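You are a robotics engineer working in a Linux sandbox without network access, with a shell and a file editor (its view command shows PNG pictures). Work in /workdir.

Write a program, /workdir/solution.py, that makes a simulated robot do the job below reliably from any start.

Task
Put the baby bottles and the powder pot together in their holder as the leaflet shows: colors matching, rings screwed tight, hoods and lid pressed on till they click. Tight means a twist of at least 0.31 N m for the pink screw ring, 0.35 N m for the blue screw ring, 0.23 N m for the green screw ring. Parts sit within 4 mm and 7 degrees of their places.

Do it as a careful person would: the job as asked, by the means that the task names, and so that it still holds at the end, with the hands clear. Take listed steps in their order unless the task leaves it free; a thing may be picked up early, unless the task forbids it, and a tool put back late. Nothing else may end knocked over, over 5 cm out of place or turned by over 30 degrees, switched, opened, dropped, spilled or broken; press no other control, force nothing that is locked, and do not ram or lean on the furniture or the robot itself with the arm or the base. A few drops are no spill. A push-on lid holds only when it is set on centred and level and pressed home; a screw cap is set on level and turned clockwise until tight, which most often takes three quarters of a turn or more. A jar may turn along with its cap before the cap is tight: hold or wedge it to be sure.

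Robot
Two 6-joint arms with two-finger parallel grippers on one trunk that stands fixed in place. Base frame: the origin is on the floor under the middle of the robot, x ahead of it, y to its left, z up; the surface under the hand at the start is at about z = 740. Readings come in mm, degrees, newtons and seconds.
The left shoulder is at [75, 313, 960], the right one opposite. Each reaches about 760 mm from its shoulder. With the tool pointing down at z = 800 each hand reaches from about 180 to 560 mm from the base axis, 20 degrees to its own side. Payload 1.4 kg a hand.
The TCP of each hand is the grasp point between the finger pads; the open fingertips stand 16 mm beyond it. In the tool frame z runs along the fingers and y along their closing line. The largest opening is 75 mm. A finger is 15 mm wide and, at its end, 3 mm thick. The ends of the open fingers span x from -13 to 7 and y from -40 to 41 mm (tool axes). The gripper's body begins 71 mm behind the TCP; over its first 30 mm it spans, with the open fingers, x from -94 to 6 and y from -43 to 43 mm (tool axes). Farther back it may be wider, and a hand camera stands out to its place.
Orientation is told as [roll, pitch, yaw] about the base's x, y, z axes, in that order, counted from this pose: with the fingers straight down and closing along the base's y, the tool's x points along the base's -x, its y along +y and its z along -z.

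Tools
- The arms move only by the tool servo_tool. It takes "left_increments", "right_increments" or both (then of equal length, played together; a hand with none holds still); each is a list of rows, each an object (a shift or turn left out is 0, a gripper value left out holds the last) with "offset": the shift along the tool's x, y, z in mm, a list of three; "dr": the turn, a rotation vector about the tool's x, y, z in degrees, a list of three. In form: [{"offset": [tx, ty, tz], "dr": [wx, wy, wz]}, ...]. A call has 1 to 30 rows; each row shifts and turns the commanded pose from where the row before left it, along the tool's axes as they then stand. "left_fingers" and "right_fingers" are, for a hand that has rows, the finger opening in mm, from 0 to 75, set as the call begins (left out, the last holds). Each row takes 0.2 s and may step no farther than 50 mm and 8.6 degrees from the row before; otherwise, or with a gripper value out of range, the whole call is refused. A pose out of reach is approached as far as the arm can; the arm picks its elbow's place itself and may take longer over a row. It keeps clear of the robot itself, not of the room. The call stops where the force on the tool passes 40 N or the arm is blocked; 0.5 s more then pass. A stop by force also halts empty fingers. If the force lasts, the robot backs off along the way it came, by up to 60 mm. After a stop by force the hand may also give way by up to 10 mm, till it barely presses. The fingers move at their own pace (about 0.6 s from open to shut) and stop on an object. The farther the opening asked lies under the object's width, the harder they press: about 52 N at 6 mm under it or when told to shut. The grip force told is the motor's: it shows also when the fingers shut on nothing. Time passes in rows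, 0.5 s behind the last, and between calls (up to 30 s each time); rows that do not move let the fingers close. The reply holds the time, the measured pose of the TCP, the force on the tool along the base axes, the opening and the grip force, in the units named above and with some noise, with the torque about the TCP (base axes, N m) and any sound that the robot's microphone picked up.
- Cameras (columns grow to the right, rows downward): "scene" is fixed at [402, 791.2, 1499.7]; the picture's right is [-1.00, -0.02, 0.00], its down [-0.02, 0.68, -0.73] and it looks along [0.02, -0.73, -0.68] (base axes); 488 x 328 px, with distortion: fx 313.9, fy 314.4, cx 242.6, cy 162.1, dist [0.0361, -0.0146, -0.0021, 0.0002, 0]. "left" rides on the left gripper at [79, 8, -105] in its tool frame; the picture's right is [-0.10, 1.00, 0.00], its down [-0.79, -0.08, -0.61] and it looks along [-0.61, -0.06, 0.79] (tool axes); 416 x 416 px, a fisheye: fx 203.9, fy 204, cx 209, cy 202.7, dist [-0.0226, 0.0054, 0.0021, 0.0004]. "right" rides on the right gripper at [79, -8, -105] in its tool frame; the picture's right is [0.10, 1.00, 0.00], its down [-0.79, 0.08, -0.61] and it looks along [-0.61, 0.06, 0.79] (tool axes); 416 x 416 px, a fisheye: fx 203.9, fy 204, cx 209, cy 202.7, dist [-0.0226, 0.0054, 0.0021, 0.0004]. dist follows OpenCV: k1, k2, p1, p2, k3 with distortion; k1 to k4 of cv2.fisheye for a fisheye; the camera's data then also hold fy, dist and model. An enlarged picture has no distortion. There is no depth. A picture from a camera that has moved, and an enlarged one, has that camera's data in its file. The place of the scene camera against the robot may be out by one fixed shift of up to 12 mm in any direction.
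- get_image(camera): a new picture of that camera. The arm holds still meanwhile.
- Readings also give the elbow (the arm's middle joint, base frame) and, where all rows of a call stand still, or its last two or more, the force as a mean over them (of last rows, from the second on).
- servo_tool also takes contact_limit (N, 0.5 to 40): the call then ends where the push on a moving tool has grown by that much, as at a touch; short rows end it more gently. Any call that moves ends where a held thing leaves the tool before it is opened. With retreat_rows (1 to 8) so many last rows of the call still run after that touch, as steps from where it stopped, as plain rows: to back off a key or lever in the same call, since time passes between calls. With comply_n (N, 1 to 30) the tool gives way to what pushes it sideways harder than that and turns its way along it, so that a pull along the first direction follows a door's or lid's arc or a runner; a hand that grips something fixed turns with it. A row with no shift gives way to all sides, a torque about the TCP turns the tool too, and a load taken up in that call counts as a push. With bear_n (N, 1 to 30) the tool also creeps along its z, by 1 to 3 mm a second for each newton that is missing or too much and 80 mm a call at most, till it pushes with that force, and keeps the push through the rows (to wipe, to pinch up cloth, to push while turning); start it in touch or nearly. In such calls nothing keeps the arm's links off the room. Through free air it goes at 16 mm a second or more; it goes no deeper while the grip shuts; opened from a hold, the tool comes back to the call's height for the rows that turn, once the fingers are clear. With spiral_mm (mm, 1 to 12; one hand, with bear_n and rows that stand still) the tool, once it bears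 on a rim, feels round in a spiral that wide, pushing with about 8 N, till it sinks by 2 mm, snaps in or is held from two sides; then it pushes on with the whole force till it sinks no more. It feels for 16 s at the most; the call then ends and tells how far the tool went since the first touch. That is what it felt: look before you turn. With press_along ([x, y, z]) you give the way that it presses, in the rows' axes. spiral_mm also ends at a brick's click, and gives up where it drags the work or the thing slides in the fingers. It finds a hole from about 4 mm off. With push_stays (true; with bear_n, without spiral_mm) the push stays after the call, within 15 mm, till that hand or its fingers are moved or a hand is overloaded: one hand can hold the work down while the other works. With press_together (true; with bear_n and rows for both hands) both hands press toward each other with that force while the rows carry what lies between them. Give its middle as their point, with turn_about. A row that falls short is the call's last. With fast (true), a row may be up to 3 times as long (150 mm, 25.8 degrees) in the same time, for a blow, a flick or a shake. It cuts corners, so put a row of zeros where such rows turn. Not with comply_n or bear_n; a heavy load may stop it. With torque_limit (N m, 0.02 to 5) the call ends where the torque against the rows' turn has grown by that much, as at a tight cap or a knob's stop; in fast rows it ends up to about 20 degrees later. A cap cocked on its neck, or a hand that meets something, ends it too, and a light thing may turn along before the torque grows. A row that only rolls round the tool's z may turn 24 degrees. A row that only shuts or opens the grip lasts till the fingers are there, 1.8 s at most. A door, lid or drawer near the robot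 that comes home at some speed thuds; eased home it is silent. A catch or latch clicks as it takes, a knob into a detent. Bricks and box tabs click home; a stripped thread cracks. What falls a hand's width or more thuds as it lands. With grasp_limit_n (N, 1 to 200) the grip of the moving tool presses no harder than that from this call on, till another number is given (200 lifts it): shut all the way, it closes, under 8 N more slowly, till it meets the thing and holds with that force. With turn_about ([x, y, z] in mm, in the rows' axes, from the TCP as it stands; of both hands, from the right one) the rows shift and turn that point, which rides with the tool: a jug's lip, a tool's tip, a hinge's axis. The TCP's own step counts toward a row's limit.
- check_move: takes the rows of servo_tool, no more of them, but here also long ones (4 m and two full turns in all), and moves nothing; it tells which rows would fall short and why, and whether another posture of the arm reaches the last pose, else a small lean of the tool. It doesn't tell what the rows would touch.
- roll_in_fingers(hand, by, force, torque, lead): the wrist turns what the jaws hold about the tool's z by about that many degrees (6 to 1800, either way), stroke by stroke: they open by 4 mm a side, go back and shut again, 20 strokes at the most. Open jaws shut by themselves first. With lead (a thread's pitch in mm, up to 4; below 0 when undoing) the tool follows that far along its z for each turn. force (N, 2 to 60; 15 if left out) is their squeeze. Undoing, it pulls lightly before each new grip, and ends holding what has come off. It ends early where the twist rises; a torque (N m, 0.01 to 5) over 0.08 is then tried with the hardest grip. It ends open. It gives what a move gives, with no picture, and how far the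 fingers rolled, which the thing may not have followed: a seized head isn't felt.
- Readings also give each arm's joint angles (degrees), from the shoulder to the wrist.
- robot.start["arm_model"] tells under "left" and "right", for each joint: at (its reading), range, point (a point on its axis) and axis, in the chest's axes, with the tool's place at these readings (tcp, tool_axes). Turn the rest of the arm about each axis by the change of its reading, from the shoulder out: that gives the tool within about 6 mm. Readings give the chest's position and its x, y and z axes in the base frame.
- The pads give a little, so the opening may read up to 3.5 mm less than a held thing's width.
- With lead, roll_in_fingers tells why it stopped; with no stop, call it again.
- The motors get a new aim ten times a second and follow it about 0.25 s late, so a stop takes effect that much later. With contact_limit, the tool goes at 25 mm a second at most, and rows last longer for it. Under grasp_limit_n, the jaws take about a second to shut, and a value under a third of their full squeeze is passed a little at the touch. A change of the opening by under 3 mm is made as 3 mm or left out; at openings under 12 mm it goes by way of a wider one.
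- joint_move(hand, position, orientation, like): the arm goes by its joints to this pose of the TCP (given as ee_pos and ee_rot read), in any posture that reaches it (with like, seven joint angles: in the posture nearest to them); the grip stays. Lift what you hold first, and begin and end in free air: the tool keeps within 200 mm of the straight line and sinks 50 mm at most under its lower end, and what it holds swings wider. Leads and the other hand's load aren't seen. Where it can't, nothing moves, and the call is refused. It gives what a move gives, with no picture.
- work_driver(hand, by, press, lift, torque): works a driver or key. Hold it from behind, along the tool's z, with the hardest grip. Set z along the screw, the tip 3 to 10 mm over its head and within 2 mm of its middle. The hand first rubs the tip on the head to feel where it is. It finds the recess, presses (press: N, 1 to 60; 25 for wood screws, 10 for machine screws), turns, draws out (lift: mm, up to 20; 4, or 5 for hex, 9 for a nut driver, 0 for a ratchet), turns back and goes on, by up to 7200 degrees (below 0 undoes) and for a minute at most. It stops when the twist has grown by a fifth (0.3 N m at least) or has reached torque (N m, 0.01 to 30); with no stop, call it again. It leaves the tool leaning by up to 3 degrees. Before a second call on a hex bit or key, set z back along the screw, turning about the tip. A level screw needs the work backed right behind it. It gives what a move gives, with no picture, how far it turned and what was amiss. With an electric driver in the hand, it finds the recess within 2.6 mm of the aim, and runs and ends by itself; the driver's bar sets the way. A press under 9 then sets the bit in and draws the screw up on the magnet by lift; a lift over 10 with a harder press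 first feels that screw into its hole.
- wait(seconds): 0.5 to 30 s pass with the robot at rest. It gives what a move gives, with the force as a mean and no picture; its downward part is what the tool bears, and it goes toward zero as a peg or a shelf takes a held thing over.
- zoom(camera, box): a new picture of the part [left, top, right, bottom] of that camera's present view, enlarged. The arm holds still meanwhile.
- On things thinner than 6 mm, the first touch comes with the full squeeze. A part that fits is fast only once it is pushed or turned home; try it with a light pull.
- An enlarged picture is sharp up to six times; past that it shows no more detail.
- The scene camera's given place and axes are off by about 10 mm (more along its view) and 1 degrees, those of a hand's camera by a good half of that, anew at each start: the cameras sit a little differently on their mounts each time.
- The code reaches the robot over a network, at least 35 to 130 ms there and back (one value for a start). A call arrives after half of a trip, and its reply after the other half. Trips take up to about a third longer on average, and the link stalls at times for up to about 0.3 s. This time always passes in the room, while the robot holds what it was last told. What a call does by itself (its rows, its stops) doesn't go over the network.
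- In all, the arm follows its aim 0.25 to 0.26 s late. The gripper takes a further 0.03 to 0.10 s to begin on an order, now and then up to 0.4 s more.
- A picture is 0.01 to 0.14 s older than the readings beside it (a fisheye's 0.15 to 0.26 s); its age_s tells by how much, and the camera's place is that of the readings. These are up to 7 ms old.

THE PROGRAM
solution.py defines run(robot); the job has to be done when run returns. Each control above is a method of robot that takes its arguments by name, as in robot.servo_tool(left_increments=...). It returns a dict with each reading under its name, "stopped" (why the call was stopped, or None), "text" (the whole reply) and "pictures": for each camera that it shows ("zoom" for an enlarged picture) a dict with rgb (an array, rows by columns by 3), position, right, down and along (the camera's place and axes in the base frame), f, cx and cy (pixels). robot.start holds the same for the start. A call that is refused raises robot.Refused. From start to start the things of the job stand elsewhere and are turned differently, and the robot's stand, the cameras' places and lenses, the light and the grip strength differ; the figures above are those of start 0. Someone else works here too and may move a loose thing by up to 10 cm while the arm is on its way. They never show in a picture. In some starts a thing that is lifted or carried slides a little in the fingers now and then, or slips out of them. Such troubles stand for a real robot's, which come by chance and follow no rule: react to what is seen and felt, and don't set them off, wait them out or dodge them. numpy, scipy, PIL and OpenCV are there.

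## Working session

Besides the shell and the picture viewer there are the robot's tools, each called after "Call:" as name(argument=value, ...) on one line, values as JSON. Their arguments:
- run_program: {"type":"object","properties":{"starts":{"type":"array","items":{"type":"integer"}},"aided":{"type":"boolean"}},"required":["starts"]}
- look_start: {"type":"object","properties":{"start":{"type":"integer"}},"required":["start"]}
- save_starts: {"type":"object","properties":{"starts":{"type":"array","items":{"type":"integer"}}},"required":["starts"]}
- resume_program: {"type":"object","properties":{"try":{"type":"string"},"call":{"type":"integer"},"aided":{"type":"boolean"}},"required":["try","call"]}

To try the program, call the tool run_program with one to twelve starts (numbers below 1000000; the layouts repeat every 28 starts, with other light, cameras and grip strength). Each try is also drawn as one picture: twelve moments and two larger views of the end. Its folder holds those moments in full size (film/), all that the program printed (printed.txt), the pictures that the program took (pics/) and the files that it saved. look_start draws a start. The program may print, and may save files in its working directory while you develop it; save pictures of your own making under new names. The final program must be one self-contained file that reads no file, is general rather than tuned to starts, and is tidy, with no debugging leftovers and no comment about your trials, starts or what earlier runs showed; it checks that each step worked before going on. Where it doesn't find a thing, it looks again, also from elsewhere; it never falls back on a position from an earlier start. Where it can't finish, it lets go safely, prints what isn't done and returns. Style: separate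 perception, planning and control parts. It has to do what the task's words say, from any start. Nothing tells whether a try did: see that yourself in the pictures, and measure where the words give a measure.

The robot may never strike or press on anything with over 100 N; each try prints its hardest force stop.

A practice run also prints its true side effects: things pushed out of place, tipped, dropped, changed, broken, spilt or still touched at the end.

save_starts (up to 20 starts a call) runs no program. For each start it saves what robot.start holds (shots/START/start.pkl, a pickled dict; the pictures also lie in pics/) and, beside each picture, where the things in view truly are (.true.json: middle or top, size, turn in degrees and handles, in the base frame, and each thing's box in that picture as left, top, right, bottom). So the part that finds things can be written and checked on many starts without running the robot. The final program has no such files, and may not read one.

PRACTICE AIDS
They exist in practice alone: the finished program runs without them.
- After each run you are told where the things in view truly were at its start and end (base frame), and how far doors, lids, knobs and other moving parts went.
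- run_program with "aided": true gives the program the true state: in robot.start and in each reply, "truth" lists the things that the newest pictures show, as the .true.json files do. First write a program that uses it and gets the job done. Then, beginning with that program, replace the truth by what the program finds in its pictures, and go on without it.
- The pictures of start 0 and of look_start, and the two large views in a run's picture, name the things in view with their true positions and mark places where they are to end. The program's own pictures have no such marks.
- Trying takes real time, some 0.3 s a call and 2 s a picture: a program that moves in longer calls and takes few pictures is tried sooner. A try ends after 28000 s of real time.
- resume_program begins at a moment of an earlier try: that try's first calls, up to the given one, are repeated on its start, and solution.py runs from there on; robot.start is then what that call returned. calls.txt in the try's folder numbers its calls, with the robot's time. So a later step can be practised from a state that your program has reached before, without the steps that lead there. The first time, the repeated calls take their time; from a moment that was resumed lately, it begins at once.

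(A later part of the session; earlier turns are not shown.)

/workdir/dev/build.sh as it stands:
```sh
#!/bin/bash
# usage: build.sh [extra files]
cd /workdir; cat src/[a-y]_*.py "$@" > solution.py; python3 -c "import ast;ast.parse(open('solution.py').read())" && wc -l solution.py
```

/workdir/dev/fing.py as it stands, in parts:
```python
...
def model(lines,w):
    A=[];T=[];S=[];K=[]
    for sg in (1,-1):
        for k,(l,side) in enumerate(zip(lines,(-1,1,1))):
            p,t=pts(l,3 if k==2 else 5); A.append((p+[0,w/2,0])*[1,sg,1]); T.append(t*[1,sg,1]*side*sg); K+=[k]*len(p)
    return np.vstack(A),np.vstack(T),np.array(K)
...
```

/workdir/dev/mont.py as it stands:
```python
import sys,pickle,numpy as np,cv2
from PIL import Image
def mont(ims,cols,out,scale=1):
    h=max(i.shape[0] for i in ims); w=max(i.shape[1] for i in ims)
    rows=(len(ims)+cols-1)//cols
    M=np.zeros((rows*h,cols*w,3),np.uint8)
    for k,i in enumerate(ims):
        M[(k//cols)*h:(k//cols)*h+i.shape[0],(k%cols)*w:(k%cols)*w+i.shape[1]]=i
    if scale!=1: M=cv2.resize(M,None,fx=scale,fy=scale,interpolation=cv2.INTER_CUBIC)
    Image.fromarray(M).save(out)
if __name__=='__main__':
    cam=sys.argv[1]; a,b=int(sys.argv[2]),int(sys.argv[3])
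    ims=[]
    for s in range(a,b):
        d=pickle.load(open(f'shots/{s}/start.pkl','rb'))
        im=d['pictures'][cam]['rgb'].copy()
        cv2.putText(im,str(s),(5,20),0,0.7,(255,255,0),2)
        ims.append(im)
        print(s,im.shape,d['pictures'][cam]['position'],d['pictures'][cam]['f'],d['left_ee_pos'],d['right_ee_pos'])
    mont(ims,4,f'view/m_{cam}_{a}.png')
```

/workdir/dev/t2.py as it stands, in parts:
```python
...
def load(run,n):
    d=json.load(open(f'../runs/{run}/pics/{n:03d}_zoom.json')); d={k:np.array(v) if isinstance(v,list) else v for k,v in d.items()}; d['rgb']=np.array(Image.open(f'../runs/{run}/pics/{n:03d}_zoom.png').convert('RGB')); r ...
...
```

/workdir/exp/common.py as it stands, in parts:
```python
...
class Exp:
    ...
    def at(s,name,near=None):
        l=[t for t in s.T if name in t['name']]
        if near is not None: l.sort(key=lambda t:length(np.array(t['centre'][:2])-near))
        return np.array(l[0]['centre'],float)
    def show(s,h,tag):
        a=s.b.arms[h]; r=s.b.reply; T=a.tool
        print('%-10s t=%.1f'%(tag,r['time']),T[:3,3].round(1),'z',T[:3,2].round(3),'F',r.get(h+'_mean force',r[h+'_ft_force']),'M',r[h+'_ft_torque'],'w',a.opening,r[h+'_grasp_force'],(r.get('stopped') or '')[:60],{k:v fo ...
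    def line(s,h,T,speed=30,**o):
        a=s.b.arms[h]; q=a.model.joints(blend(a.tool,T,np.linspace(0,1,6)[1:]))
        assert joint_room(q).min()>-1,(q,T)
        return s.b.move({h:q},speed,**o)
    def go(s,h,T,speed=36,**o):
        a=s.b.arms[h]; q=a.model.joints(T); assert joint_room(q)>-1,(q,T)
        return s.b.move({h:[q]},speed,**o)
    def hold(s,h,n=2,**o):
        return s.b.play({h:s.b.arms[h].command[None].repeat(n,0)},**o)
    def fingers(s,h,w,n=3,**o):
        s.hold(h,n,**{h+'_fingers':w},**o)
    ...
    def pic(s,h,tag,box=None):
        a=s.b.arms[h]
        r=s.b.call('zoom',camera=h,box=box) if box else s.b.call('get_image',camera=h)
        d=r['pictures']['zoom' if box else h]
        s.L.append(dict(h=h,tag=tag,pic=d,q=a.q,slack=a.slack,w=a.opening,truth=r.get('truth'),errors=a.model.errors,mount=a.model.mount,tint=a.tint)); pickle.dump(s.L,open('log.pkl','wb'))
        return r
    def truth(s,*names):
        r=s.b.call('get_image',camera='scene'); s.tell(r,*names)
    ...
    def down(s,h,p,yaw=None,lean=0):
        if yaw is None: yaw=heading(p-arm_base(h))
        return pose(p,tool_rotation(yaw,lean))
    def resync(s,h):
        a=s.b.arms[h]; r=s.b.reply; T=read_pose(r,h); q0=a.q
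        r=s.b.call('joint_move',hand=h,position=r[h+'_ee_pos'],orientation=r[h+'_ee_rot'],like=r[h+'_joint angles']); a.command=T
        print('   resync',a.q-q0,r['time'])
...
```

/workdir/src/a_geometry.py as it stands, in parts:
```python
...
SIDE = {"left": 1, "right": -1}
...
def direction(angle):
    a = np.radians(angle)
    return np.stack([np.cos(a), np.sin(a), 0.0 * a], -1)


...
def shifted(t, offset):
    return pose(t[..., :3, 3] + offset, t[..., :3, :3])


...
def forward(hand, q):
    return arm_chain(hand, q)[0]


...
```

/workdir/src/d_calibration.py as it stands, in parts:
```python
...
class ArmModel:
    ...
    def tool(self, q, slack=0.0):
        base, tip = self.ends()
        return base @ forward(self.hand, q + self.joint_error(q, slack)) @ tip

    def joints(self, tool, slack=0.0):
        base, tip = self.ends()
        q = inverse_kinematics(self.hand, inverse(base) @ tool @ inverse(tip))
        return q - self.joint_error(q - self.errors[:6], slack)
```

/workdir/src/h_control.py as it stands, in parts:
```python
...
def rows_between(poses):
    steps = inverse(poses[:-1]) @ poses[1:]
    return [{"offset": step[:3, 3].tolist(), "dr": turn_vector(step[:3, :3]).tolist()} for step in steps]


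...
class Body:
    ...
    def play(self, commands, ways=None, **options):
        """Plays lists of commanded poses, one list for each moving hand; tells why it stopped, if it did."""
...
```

View /workdir/view/a.png

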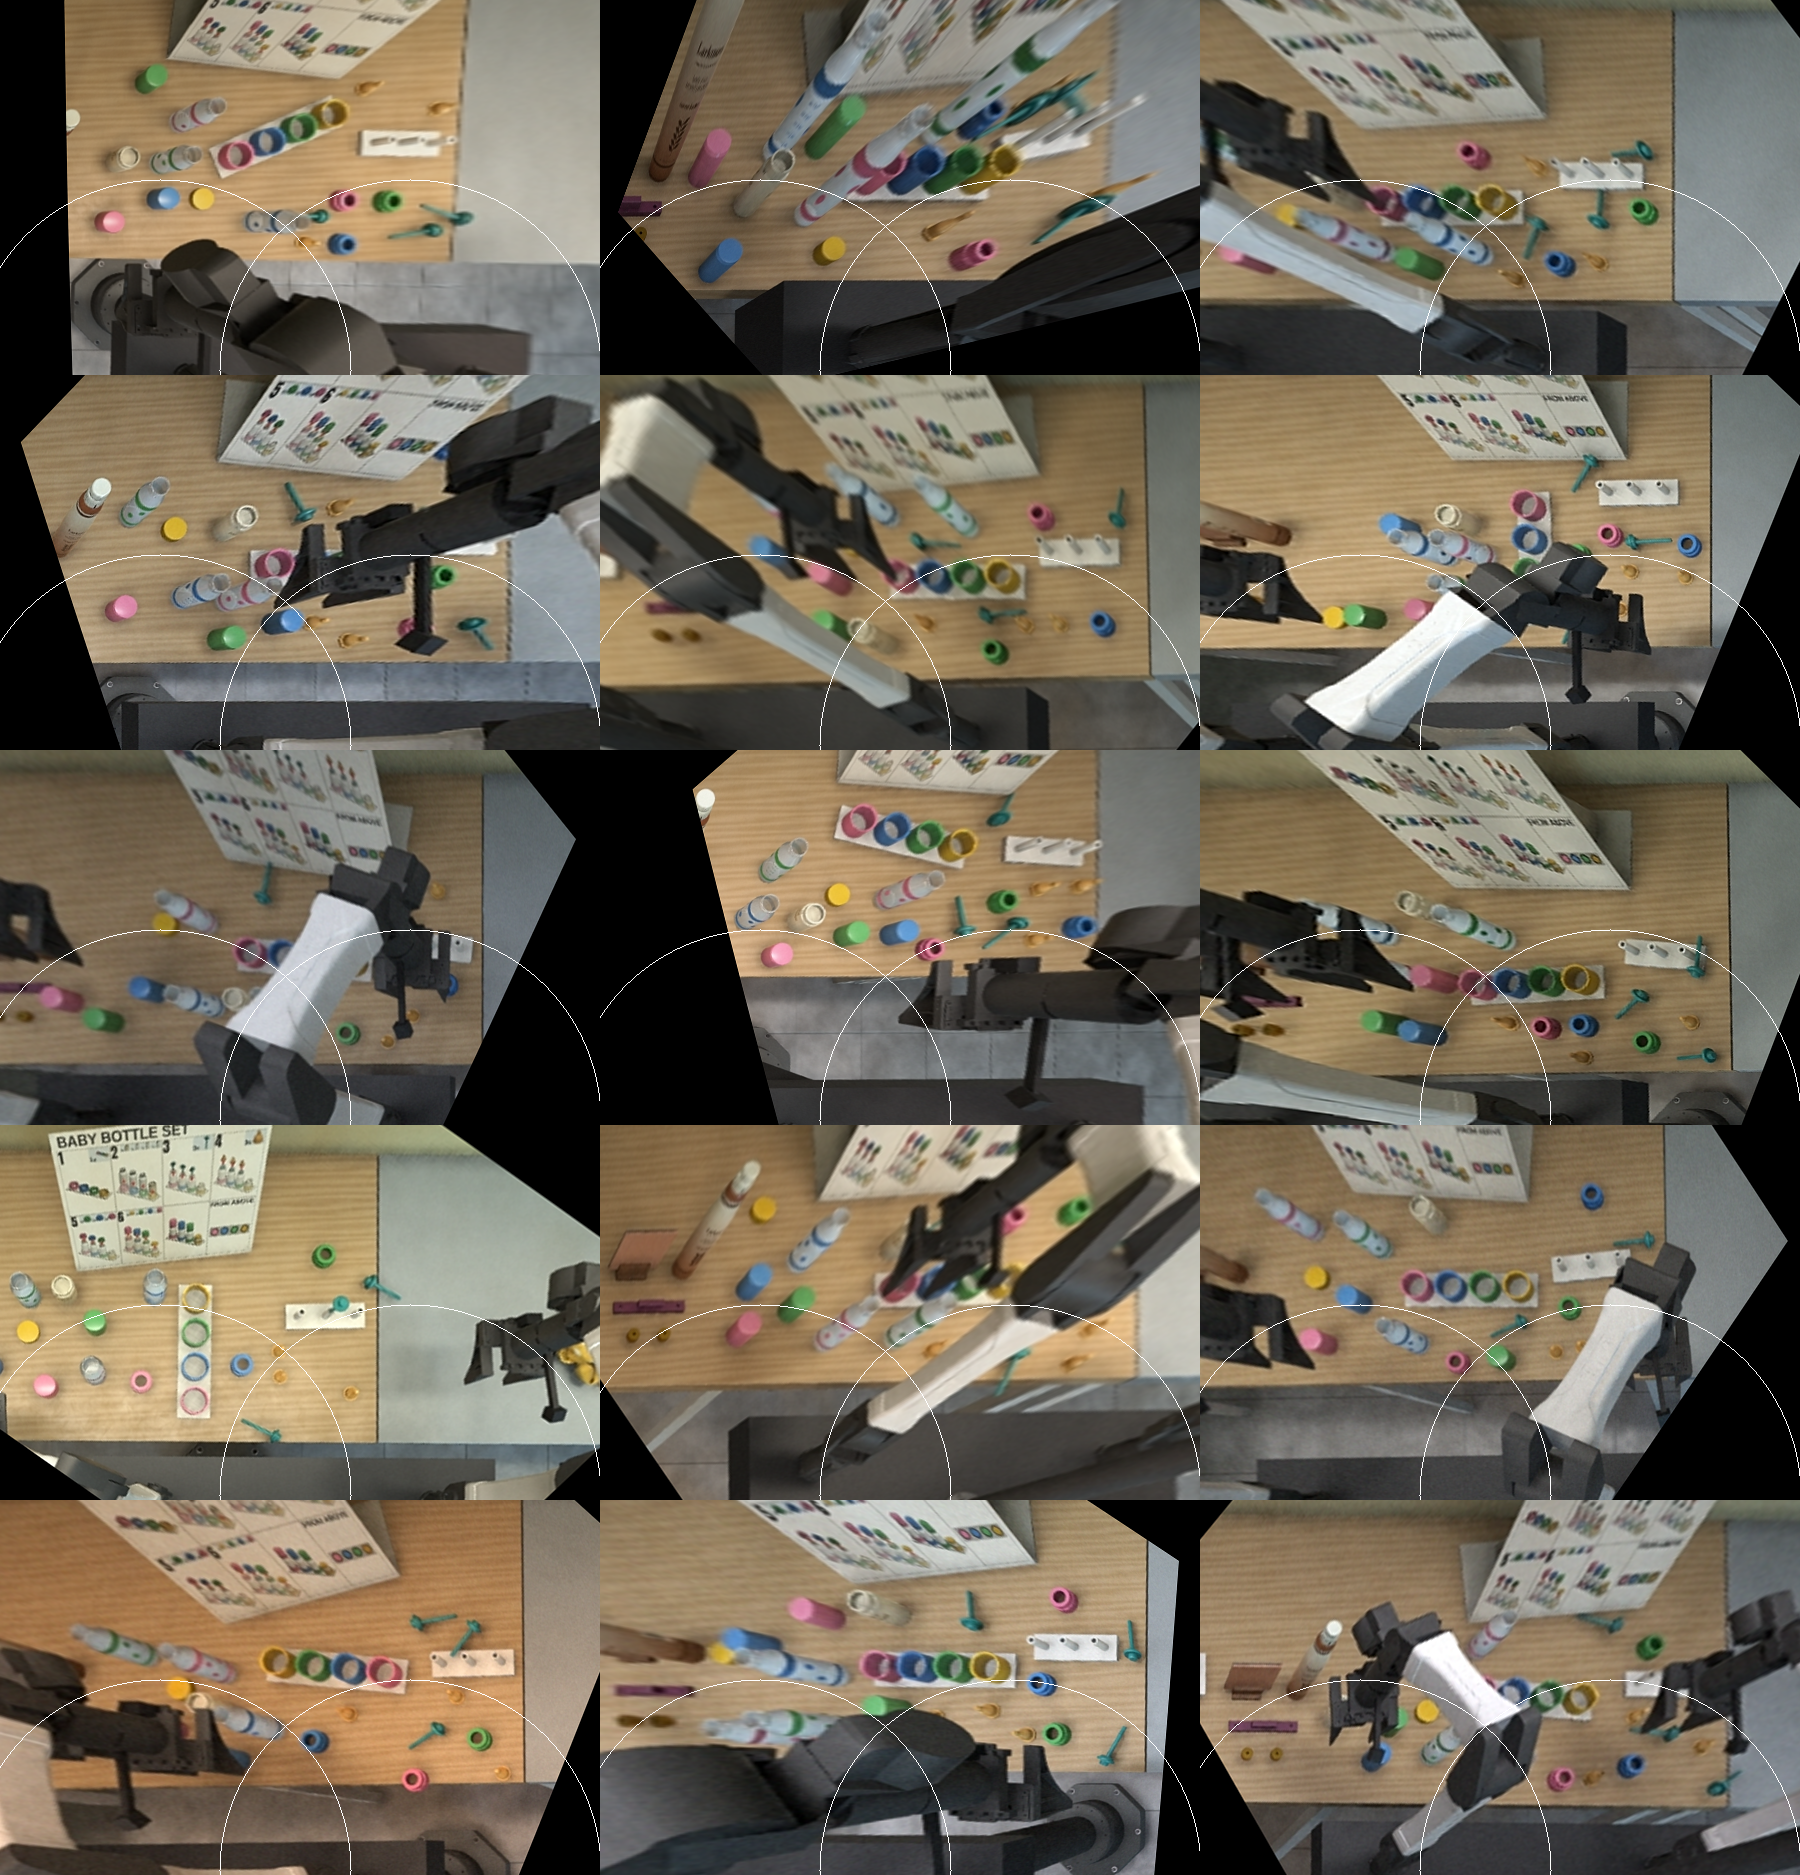

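```bash
cd /workdir/dev && cat > t10.py <<'E'
from lib import *
ims=[]
for s,idx in((2,(2,3,4,15,19)),(11,(2,3,4,15,19)),(9,(3,6,14,16,19))):
    L=pickle.load(open(f'/workdir/runs/011_start{s}/log.pkl','rb'))
    l=[x for h in SIDE for x in L if x['h']==h and x['tag'] in('survey','start')]
    ims+=[l[i]['pic']['rgb'] for i in idx[:4]]
mont(ims,4,'/workdir/view/a.png')
E
python3 t10.py
```

```text
(no output)
```

View /workdir/view/a.png

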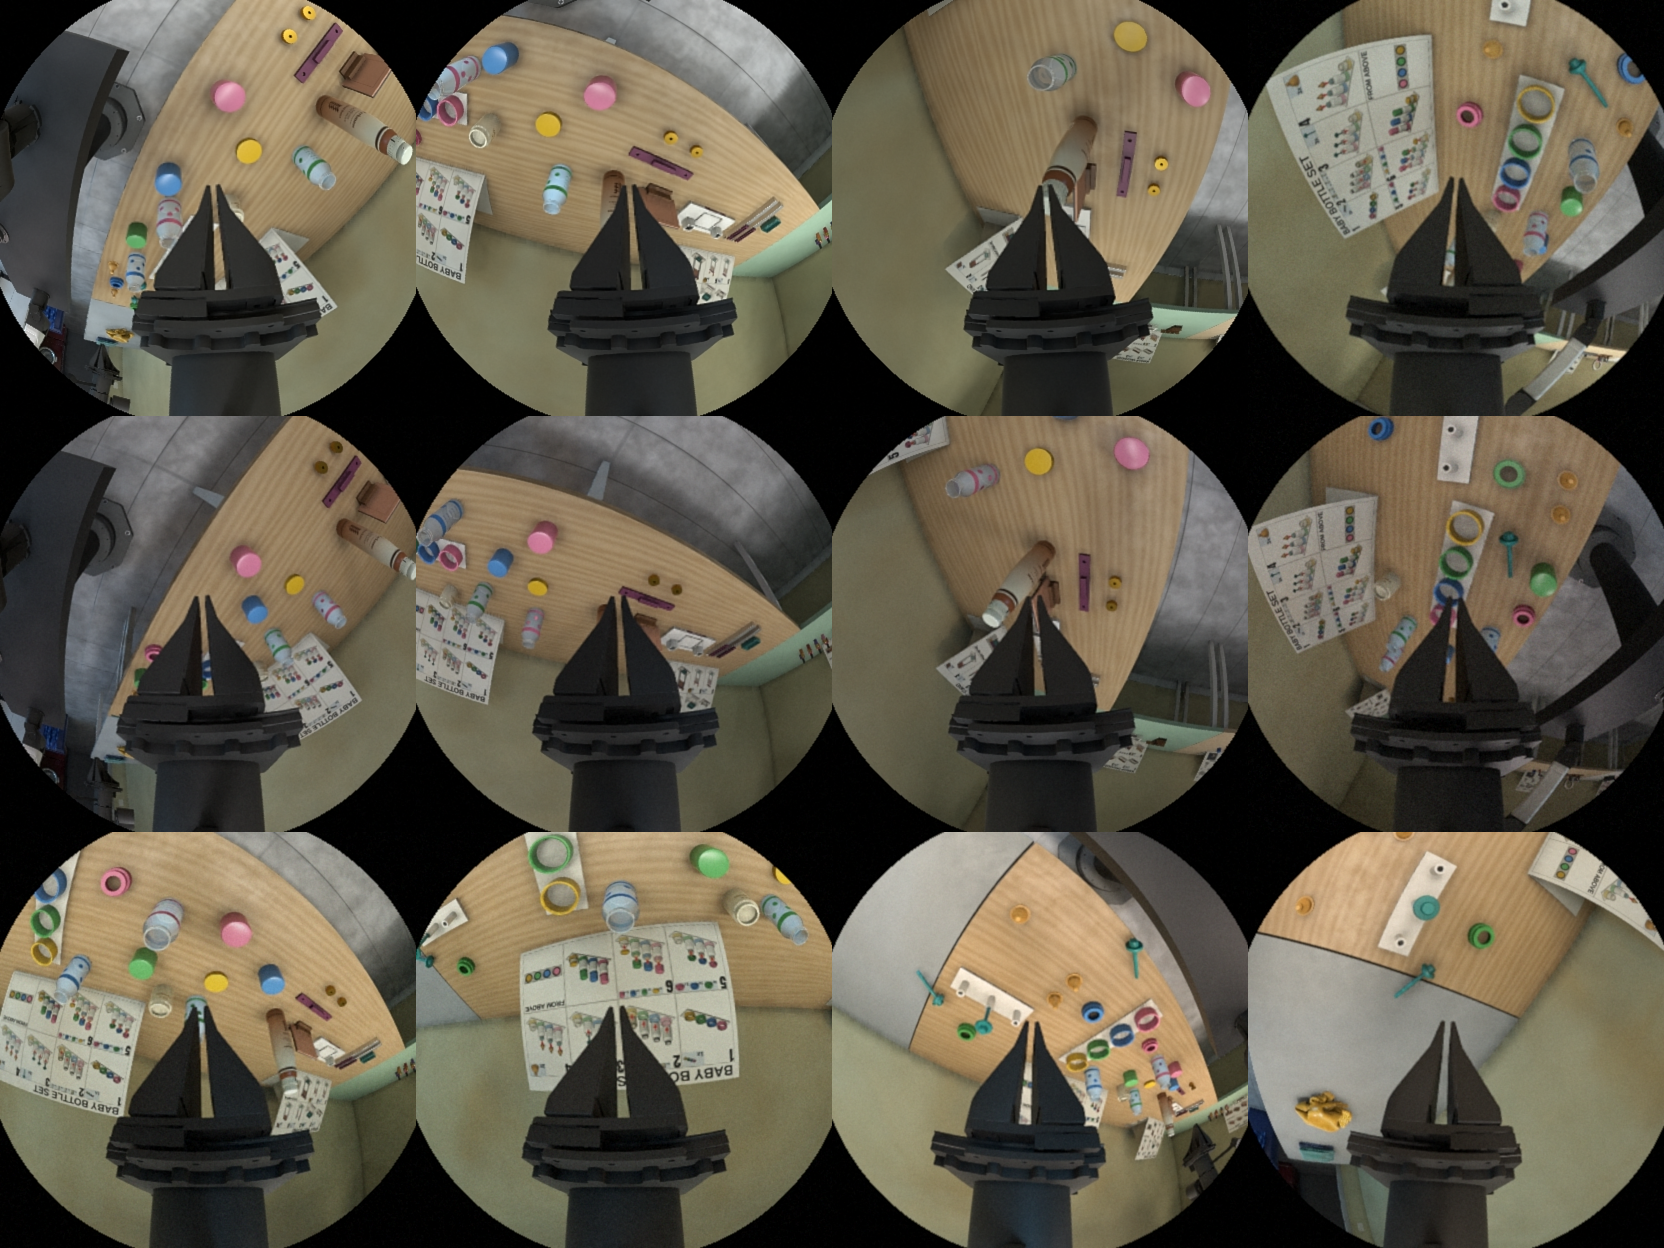

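```bash
cd /workdir && cat > exp/p4.py <<'E'
def run(robot):
    e=Exp(robot,20); h='right'; a=e.b.arms[h]
    e.go('left',e.down('left',np.array([200,480,1000.])))
    # repeatability
    for p,yaw,lean in(([400,-200,900],10,0),([560,-100,900],30,35),([300,-100,860],-20,0),([450,-420,860],-60,15)):
        T=e.down(h,np.array(p,float),yaw,lean); e.go(h,shifted(T,30*Z)); goal=a.model.joints(T)
        way=np.sign(goal-a.model.joints(shifted(T,10*Z))); way[[0,4,5]]=1; fix=np.zeros(6)
        for n,d in((3,1.0),(6,1.0)):
          for k in range(4):
            aim=goal+fix+a.droop+a.trail*way; back=goal+fix+a.droop-(a.trail+d)*way
            rows=np.vstack([back,back,back+(aim-back)*np.linspace(0,1,n+1)[1:,None]])
            e.b.play({h:forward(h,rows)},{h:way}); err=a.q-goal
            print(p,n,k,err,'tcp',(a.tool[:3,3]-T[:3,3]).round(1)); fix-=err*(1 if k==0 and n==3 else 0.4)
    e.go(h,e.down(h,np.array([330,-250,1000.])))
    # keep-out
    for p,yaw in(([240,-100,760],0),([200,-100,760],0),([170,-100,760],0),([240,-100,860],0),([200,-100,860],0),([240,-100,960],0),([200,-100,960],0),([200,0,1050],0),([240,-300,760],0),([200,-300,760],0),([240,-300,860],0),([200,-450,760],0),([150,-500,760],0),([240,-100,760],140),([200,-100,760],140),([300,200,1000],60)):
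        T=e.down(h,np.array(p,float),yaw)
        r=robot.check_move(right_increments=rows_between(np.array([a.command,shifted(T,(1000-p[2])*Z),T])))
        print(p,yaw,r['text'][:230].replace('\n',' | '))
    # holder
    H=e.at('holder'); W=H+direction(-89)*(-40); W[2]=770
    T=e.down(h,W,91); e.go(h,shifted(T,120*Z),right_fingers=75); e.line(h,shifted(T,50*Z)); e.line(h,T,10); e.show(h,'at'); e.fingers(h,0,6,grasp_limit_n=60); e.show(h,'shut')
    e.line(h,shifted(T,70*Z),15); e.hold(h,3); e.show(h,'lifted'); e.truth('holder'); e.pic(h,'holder')
    T2=e.down(h,W+[0,-20,0],50); e.line(h,shifted(T2,70*Z),15); e.truth('holder'); e.line(h,shifted(T2,-2*Z),8); e.hold(h,4,bear_n=4); e.show(h,'down'); e.resync(h); e.fingers(h,75); e.line(h,shifted(T2,70*Z))
E
dev/build.sh exp/common.py exp/p4.py
```

```text
1152 solution.py
```

Call:
run_program(starts=[20], aided=true)

```text
start 20: the program ran to its end; ended at 104 s after 69 calls; force stops 0; side effects: none; picture: runs/021_start20/film.png
truly, at the start (base frame, mm): bottle holder middle [393.0, -203.0, 757.0], turned -89.0 degrees; pink baby bottle middle [376.0, 174.0, 796.0], turned -142.0 degrees; vent tube middle [565.0, -282.0, 752.0], turned -114.0 degrees; rubber teat middle [244.0, -109.0, 758.0], turned 109.0 degrees; blue baby bottle middle [345.0, 16.0, 796.0], turned -98.0 degrees; vent tube middle [441.0, -524.0, 756.0], turned -123.0 degrees; rubber teat middle [389.0, -434.0, 758.0], turned 12.0 degrees; green baby bottle middle [290.0, 112.0, 796.0], turned -101.0 degrees; vent tube middle [564.0, -497.0, 752.0], turned -172.0 degrees; rubber teat middle [321.0, -574.0, 758.0], turned -122.0 degrees; milk powder pot middle [515.0, -174.0, 770.0], turned 19.0 degrees;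 pink screw ring middle [595.0, -593.0, 751.0], turned 151.0 degrees; pink bottle hood middle [523.0, 172.0, 762.0], turned -131.0 degrees; blue screw ring middle [308.0, -444.0, 751.0], turned 37.0 degrees; blue bottle hood middle [266.0, 12.0, 762.0], turned -115.0 degrees; green screw ring middle [272.0, -333.0, 751.0], turned 86.0 degrees
truly, at the end (base frame, mm): bottle holder middle [334.0, -226.0, 757.0], turned -83.0 degrees; pink baby bottle middle [376.0, 174.0, 796.0], turned -142.0 degrees; vent tube middle [565.0, -282.0, 752.0], turned -114.0 degrees; rubber teat middle [244.0, -109.0, 758.0], turned 109.0 degrees; blue baby bottle middle [345.0, 16.0, 796.0], turned -98.0 degrees; vent tube middle [441.0, -524.0, 756.0], turned -123.0 degrees; rubber teat middle [389.0, -434.0, 758.0], turned 12.0 degrees; green baby bottle middle [290.0, 112.0, 796.0], turned -101.0 degrees; vent tube middle [564.0, -497.0, 752.0], turned -172.0 degrees; rubber teat middle [321.0, -574.0, 758.0], turned -122.0 degrees; milk powder pot middle [515.0, -174.0, 770.0], turned 19.0 degrees; pink screw ring middle [595.0, -593.0, 751.0], turned 151.0 degrees; pink bottle hood middle [523.0, 172.0, 762.0], turned -131.0 degrees; blue screw ring middle [308.0, -444.0, 751.0], turned 37.0 degrees; blue bottle hood middle [266.0, 12.0, 762.0], turned -115.0 degrees; green screw ring middle [272.0, -333.0, 751.0], turned 86.0 degrees
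 [-0.11  0.24 -0.47  0.2  -0.08  0.09] tcp [ 0.9 -1.8  0.8]
[240, -100, 760] 0 every row is in reach
[200, -100, 760] 0 every row is in reach
[170, -100, 760] 0 right hand would fall short: row 2 (row 2: the arm would meet the robot's body; short by 115.0 mm and 0.0 degrees; no clear posture reaches the last pose from here; it does with the tool turned by [-11.0, 11.0, 0.0] degrees about 
[240, -100, 860] 0 every row is in reach
[200, -100, 860] 0 every row is in reach
[240, -100, 960] 0 every row is in reach
[200, -100, 960] 0 every row is in reach
[200, 0, 1050] 0 right hand would fall short: row 2 (row 2: joint 4 at its end (1 is at the shoulder); short by 30.0 mm and 0.0 degrees; no clear posture reaches the last pose from here; it does with the tool turned by [15.0, 0.0, 0.0] degrees abo
[240, -300, 760] 0 every row is in reach
[200, -300, 760] 0 right hand would fall short: row 2 (row 2: the arm would meet the robot's body; short by 153.0 mm and 0.0 degrees; no clear posture reaches the last pose from here; it does with the tool turned by [-11.0, 11.0, 0.0] degrees about 
[240, -300, 860] 0 every row is in reach
[200, -450, 760] 0 every row is in reach
[150, -500, 760] 0 every row is in reach
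[240, -100, 760] 140 right hand would fall short: row 2 (row 2: the arm would meet the robot's body; short by 62.0 mm and 0.0 degrees; no clear posture reaches the last pose from here; it does with the tool turned by [-3.0, 30.0, 0.0] degrees about th
[200, -100, 760] 140 right hand would fall short: row 2 (row 2: the arm would meet the robot's body; short by 105.0 mm and 0.0 degrees; no clear posture reaches the last pose from here)
[300, 200, 1000] 60 right hand would fall short: row 1, 2 (row 1: joint 4 at its end (1 is at the shoulder); short by 249.0 mm and 27.0 degrees; no clear posture reaches the last pose from here)
at         t=86.0 [ 391.1 -163.9  790.7] z [-0. -0. -1.] F [-0.4, 0.2, 14.5] M [0.12, 0.6, -0.05] w 74.9 0.1  {}
shut       t=88.1 [ 370.1 -166.8  790.3] z [-0.08 -0.02 -1.  ] F [-3.79, 1.72, 15.23] M [-0.06, 0.15, -0.04] w 0.0 45.3  {}
lifted     t=91.2 [ 392. -160.  841.] z [ 0.  0. -1.] F [0.53, 0.65, -0.66] M [0.03, -0.01, -0.03] w 0.0 45.4  {}
     * bottle holder [343.0, -230.0, 757.0] yaw -85.0 tilt 0
     * bottle holder [343.0, -230.0, 757.0] yaw -85.0 tilt 0
down       t=99.8 [ 389.9 -182.3  757.6] z [-0.01 -0.   -1.  ] F [-0.07, 0.16, 2.67] M [0.04, -0.03, 0.01] w 0.0 45.0  {}
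   resync [ 0.09 -0.07 -0.01  0.11  0.08 -0.01] 100.6
```

```bash
cd /workdir && cut -c1-250 $(ls -d runs/* | tail -1)/printed.txt | head -50
```

```text
gauge [-3.84 -2.39  0.  ]
[400, -200, 900] 3 0 [-0.24 -0.02 -0.01  0.29 -0.07 -0.1 ] tcp [-0.5 -2.4  0.8]
[400, -200, 900] 3 1 [ 0.2   0.01 -0.32  0.25  0.09  0.22] tcp [0.4 0.4 1.6]
[400, -200, 900] 3 2 [ 0.12 -0.26  0.29 -0.37 -0.01  0.13] tcp [0.3 0.1 0.6]
[400, -200, 900] 3 3 [ 0.12  0.23 -0.16 -0.11  0.12 -0.17] tcp [ 1.1 -0.3 -0.5]
[400, -200, 900] 6 0 [ 0.01  0.26 -0.12  0.21  0.11  0.03] tcp [-0.3 -1.2 -0.5]
[400, -200, 900] 6 1 [ 0.11  0.07  0.3  -0.09  0.01  0.23] tcp [-1.1 -0.4 -1.1]
[400, -200, 900] 6 2 [ 0.06 -0.39  0.27 -0.25  0.06  0.1 ] tcp [ 0.2 -0.5  1.5]
[400, -200, 900] 6 3 [ 0.06 -0.17 -0.07  0.22 -0.06  0.1 ] tcp [-0.4 -0.4  1.8]
[560, -100, 900] 3 0 [ 0.   -0.45  0.23 -0.    0.14 -0.02] tcp [ 0.1 -1.8  3.1]
[560, -100, 900] 3 1 [ 0.05  0.23  0.04 -0.17  0.01  0.16] tcp [ 0.5 -0.7 -1.5]
[560, -100, 900] 3 2 [-0.14  0.25  0.18 -0.4  -0.28  0.08] tcp [ 1.1 -1.5 -2.1]
[560, -100, 900] 3 3 [-0.01  0.24 -0.4   0.2   0.02 -0.17] tcp [ 1.4 -1.2  0.4]
[560, -100, 900] 6 0 [ 0.07 -0.02 -0.04  0.28  0.21  0.04] tcp [-0.4 -1.5  0.4]
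[560, -100, 900] 6 1 [ 0.03  0.03  0.07 -0.11  0.1   0.07] tcp [ 0.6 -1.2 -0. ]
[560, -100, 900] 6 2 [-0.01  0.09  0.   -0.07 -0.49 -0.22] tcp [ 0.2 -0.1 -0.1]
[560, -100, 900] 6 3 [ 0.01  0.09  0.21 -0.19 -0.1   0.06] tcp [ 0.  -1.  -1.2]
[300, -100, 860] 3 0 [ 0.24 -0.02  0.07  0.12  0.1   0.47] tcp [-0.8  0.   0.2]
[300, -100, 860] 3 1 [-0.04  0.37 -0.09 -0.18 -0.14 -0.41] tcp [ 0.8 -0.3 -1.1]
[300, -100, 860] 3 2 [-0.31 -0.09 -0.27  0.09 -0.22 -0.4 ] tcp [ 2.2 -0.8  2. ]
[300, -100, 860] 3 3 [-0.15 -0.48  0.5  -0.37  0.04  0.08] tcp [ 0.5 -1.6  0.8]
[300, -100, 860] 6 0 [ 0.05 -0.01  0.09  0.02  0.01 -0.22] tcp [-0.3 -0.9  0.1]
[300, -100, 860] 6 1 [-0.16  0.17 -0.31  0.43 -0.1  -0.08] tcp [ 0.6 -1.2  0.9]
[300, -100, 860] 6 2 [ 0.06 -0.11  0.02  0.08  0.04 -0.31] tcp [-0.  -0.8  0.8]
[300, -100, 860] 6 3 [-0.14 -0.09  0.06 -0.01 -0.2   0.03] tcp [ 0.5 -0.7  0.7]
[450, -420, 860] 3 0 [-0.03 -0.18  0.13  0.3   0.16 -0.19] tcp [-2.3 -1.1  1. ]
[450, -420, 860] 3 1 [ 0.08 -0.13  0.03 -0.04  0.02  0.17] tcp [ 0.1 -0.5  1.1]
[450, -420, 860] 3 2 [ 0.06  0.15  0.02 -0.12 -0.09  0.18] tcp [ 0.1 -0.2 -0.7]
[450, -420, 860] 3 3 [-0.06  0.04 -0.07 -0.3  -0.06  0.14] tcp [ 1.2 -1.6  0.5]
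[450, -420, 860] 6 0 [-0.08  0.2   0.05 -0.02 -0.24  0.04] tcp [-0.8 -0.6 -1.2]
[450, -420, 860] 6 1 [ 0.08 -0.13  0.22 -0.22  0.01  0.08] tcp [-0.2 -0.3  0.3]
[450, -420, 860] 6 2 [-0.02  0.15  0.   -0.04  0.22 -0.24] tcp [-0.8 -1.7 -0.6]
[450, -420, 860] 6 3 [-0.11  0.24 -0.47  0.2  -0.08  0.09] tcp [ 0.9 -1.8  0.8]
[240, -100, 760] 0 every row is in reach
[200, -100, 760] 0 every row is in reach
[170, -100, 760] 0 right hand would fall short: row 2 (row 2: the arm would meet the robot's body; short by 115.0 mm and 0.0 degrees; no clear posture reaches the last pose from here; it does with the tool turned by [-11.0, 11.0, 0.0] degrees about 
[240, -100, 860] 0 every row is in reach
[200, -100, 860] 0 every row is in reach
[240, -100, 960] 0 every row is in reach
[200, -100, 960] 0 every row is in reach
[200, 0, 1050] 0 right hand would fall short: row 2 (row 2: joint 4 at its end (1 is at the shoulder); short by 30.0 mm and 0.0 degrees; no clear posture reaches the last pose from here; it does with the tool turned by [15.0, 0.0, 0.0] degrees abo
[240, -300, 760] 0 every row is in reach
[200, -300, 760] 0 right hand would fall short: row 2 (row 2: the arm would meet the robot's body; short by 153.0 mm and 0.0 degrees; no clear posture reaches the last pose from here; it does with the tool turned by [-11.0, 11.0, 0.0] degrees about 
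[240, -300, 860] 0 every row is in reach
[200, -450, 760] 0 every row is in reach
[150, -500, 760] 0 every row is in reach
[240, -100, 760] 140 right hand would fall short: row 2 (row 2: the arm would meet the robot's body; short by 62.0 mm and 0.0 degrees; no clear posture reaches the last pose from here; it does with the tool turned by [-3.0, 30.0, 0.0] degrees about t
[200, -100, 760] 140 right hand would fall short: row 2 (row 2: the arm would meet the robot's body; short by 105.0 mm and 0.0 degrees; no clear posture reaches the last pose from here)
[300, 200, 1000] 60 right hand would fall short: row 1, 2 (row 1: joint 4 at its end (1 is at the shoulder); short by 249.0 mm and 27.0 degrees; no clear posture reaches the last pose from here)
at         t=86.0 [ 391.1 -163.9  790.7] z [-0. -0. -1.] F [-0.4, 0.2, 14.5] M [0.12, 0.6, -0.05] w 74.9 0.1  {}
```

```bash
cd /workdir && cat > exp/p4.py <<'E'
def run(robot):
    e=Exp(robot,20); h='right'; a=e.b.arms[h]; e.resync(h)
    H=np.array([334,-226,757.]); W=H+direction(-83)*(-40); W[2]=770
    T=e.down(h,W,7); e.go(h,shifted(T,120*Z),right_fingers=73); e.line(h,shifted(T,50*Z)); e.pic(h,'wells'); e.line(h,T,10); e.show(h,'at'); e.fingers(h,0,6,grasp_limit_n=60); e.show(h,'shut')
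    e.line(h,shifted(T,70*Z),15); e.hold(h,3); e.show(h,'lifted'); e.truth('holder'); e.pic(h,'holder')
    T2=e.down(h,W+[70,0,0],-30); e.line(h,shifted(T2,70*Z),15); e.truth('holder'); e.line(h,shifted(T2,-2*Z),8); e.hold(h,4,bear_n=4); e.show(h,'down'); e.resync(h); e.fingers(h,73); e.line(h,shifted(T2,70*Z))
    e.truth('holder')
    T=e.down(h,T2[:3,3],-120); e.go(h,shifted(T,90*Z)); e.line(h,T,10); e.show(h,'at'); e.fingers(h,0,6,grasp_limit_n=60); e.show(h,'shut')
    e.line(h,shifted(T,70*Z),15); e.hold(h,3); e.show(h,'lifted'); e.truth('holder'); e.pic(h,'holder')
    e.line(h,shifted(T,-2*Z),8); e.hold(h,4,bear_n=4); e.show(h,'down'); e.resync(h); e.fingers(h,73); e.line(h,shifted(T,70*Z))
E
dev/build.sh exp/common.py exp/p4.py
```

```text
1138 solution.py
```

Call:
resume_program(try="021_start20", call=69, aided=true)

```text
start 20: the program crashed; ended at 129 s after 20 calls; force stops 0; side effects: none; picture: runs/022_start20/film.png
truly, at the start (base frame, mm): bottle holder middle [393.0, -203.0, 757.0], turned -89.0 degrees; pink baby bottle middle [376.0, 174.0, 796.0], turned -142.0 degrees; vent tube middle [565.0, -282.0, 752.0], turned -114.0 degrees; rubber teat middle [244.0, -109.0, 758.0], turned 109.0 degrees; blue baby bottle middle [345.0, 16.0, 796.0], turned -98.0 degrees; vent tube middle [441.0, -524.0, 756.0], turned -123.0 degrees; rubber teat middle [389.0, -434.0, 758.0], turned 12.0 degrees; green baby bottle middle [290.0, 112.0, 796.0], turned -101.0 degrees; vent tube middle [564.0, -497.0, 752.0], turned -172.0 degrees; rubber teat middle [321.0, -574.0, 758.0], turned -122.0 degrees; milk powder pot middle [515.0, -174.0, 770.0], turned 19.0 degrees; pink screw ring middle [595.0, -593.0, 751.0],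 turned 151.0 degrees; pink bottle hood middle [523.0, 172.0, 762.0], turned -131.0 degrees; blue screw ring middle [308.0, -444.0, 751.0], turned 37.0 degrees; blue bottle hood middle [266.0, 12.0, 762.0], turned -115.0 degrees; green screw ring middle [272.0, -333.0, 751.0], turned 86.0 degrees
truly, at the end (base frame, mm): bottle holder middle [372.0, -228.0, 768.0], turned -119.0 degrees; pink baby bottle middle [376.0, 174.0, 796.0], turned -142.0 degrees; vent tube middle [565.0, -282.0, 752.0], turned -114.0 degrees; rubber teat middle [244.0, -109.0, 758.0], turned 109.0 degrees; blue baby bottle middle [345.0, 16.0, 796.0], turned -98.0 degrees; vent tube middle [441.0, -524.0, 756.0], turned -123.0 degrees; rubber teat middle [389.0, -434.0, 758.0], turned 12.0 degrees; green baby bottle middle [290.0, 112.0, 796.0], turned -101.0 degrees; vent tube middle [564.0, -497.0, 752.0], turned -172.0 degrees; rubber teat middle [321.0, -574.0, 758.0], turned -122.0 degrees; milk powder pot middle [515.0, -174.0, 770.0], turned 19.0 degrees; pink screw ring middle [595.0, -593.0, 751.0], turned 151.0 degrees; pink bottle hood middle [523.0, 172.0, 762.0], turned -131.0 degrees; blue screw ring middle [308.0, -444.0, 751.0], turned 37.0 degrees; blue bottle hood middle [266.0, 12.0, 762.0], turned -115.0 degrees; green screw ring middle [265.0, -340.0, 751.0], turned 86.0 degrees
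gauge [-3.84 -2.39  0.  ]
   resync [-0.15  0.1   0.04 -0.19  0.12 -0.02] 105.6
at         t=111.7 [ 328.6 -185.7  769. ] z [-0. -0. -1.] F [1.1, 0.1, 0.0] M [-0.01, 0.03, 0.02] w 74.9 0.1  {}
shut       t=113.7 [ 328.1 -185.6  768.5] z [-0. -0. -1.] F [-0.43, -0.61, 1.84] M [0.01, -0.12, 0.07] w 63.7 59.0  {}
lifted     t=116.8 [ 328.4 -186.   834.1] z [-0.01 -0.   -1.  ] F [0.06, 0.37, -4.11] M [0.13, -0.01, 0.01] w 63.7 59.5  {}
     * bottle holder [336.0, -226.0, 822.0] yaw -83.0 tilt 0
     * bottle holder [380.0, -223.0, 822.0] yaw -119.0 tilt 0
down       t=125.0 [ 393.2 -191.   777.6] z [-0.03 -0.03 -1.  ] F [1.28, 0.99, 5.04] M [-0.54, 0.36, 0.08] w 63.7 58.8  {}
   resync [-0.06 -0.09 -0.04  0.29  0.1  -0.08] 125.8
     * bottle holder [372.0, -228.0, 768.0] yaw -119.0 tilt 4
Traceback (most recent call last):
  File "solution.py", line 1136, in run
    T=e.down(h,T2[:3,3],-120); e.go(h,shifted(T,90*Z)); e.line(h,T,10); e.show(h,'at'); e.fingers(h,0,6,grasp_limit_n=60); e.show(h,'shut')
                               ~~~~^^^^^^^^^^^^^^^^^^^
  File "solution.py", line 1064, in go
    a=s.b.arms[h]; q=a.model.joints(T); assert joint_room(q)>-1,(q,T)
                                               ^^^^^^^^^^^^^^^^
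AssertionError: (array([ 13.86,  16.75, 113.87,  48.58,  89.77, 133.53]), array([[   0.5 ,    0.87,    0.  ,  399.13],
       [   0.87,   -0.5 ,    0.  , -186.3 ],
       [   0.  ,    0.  ,   -1.  ,  860.  ],
       [   0.  ,    0.  ,    0.  ,    1.  ]]))
```

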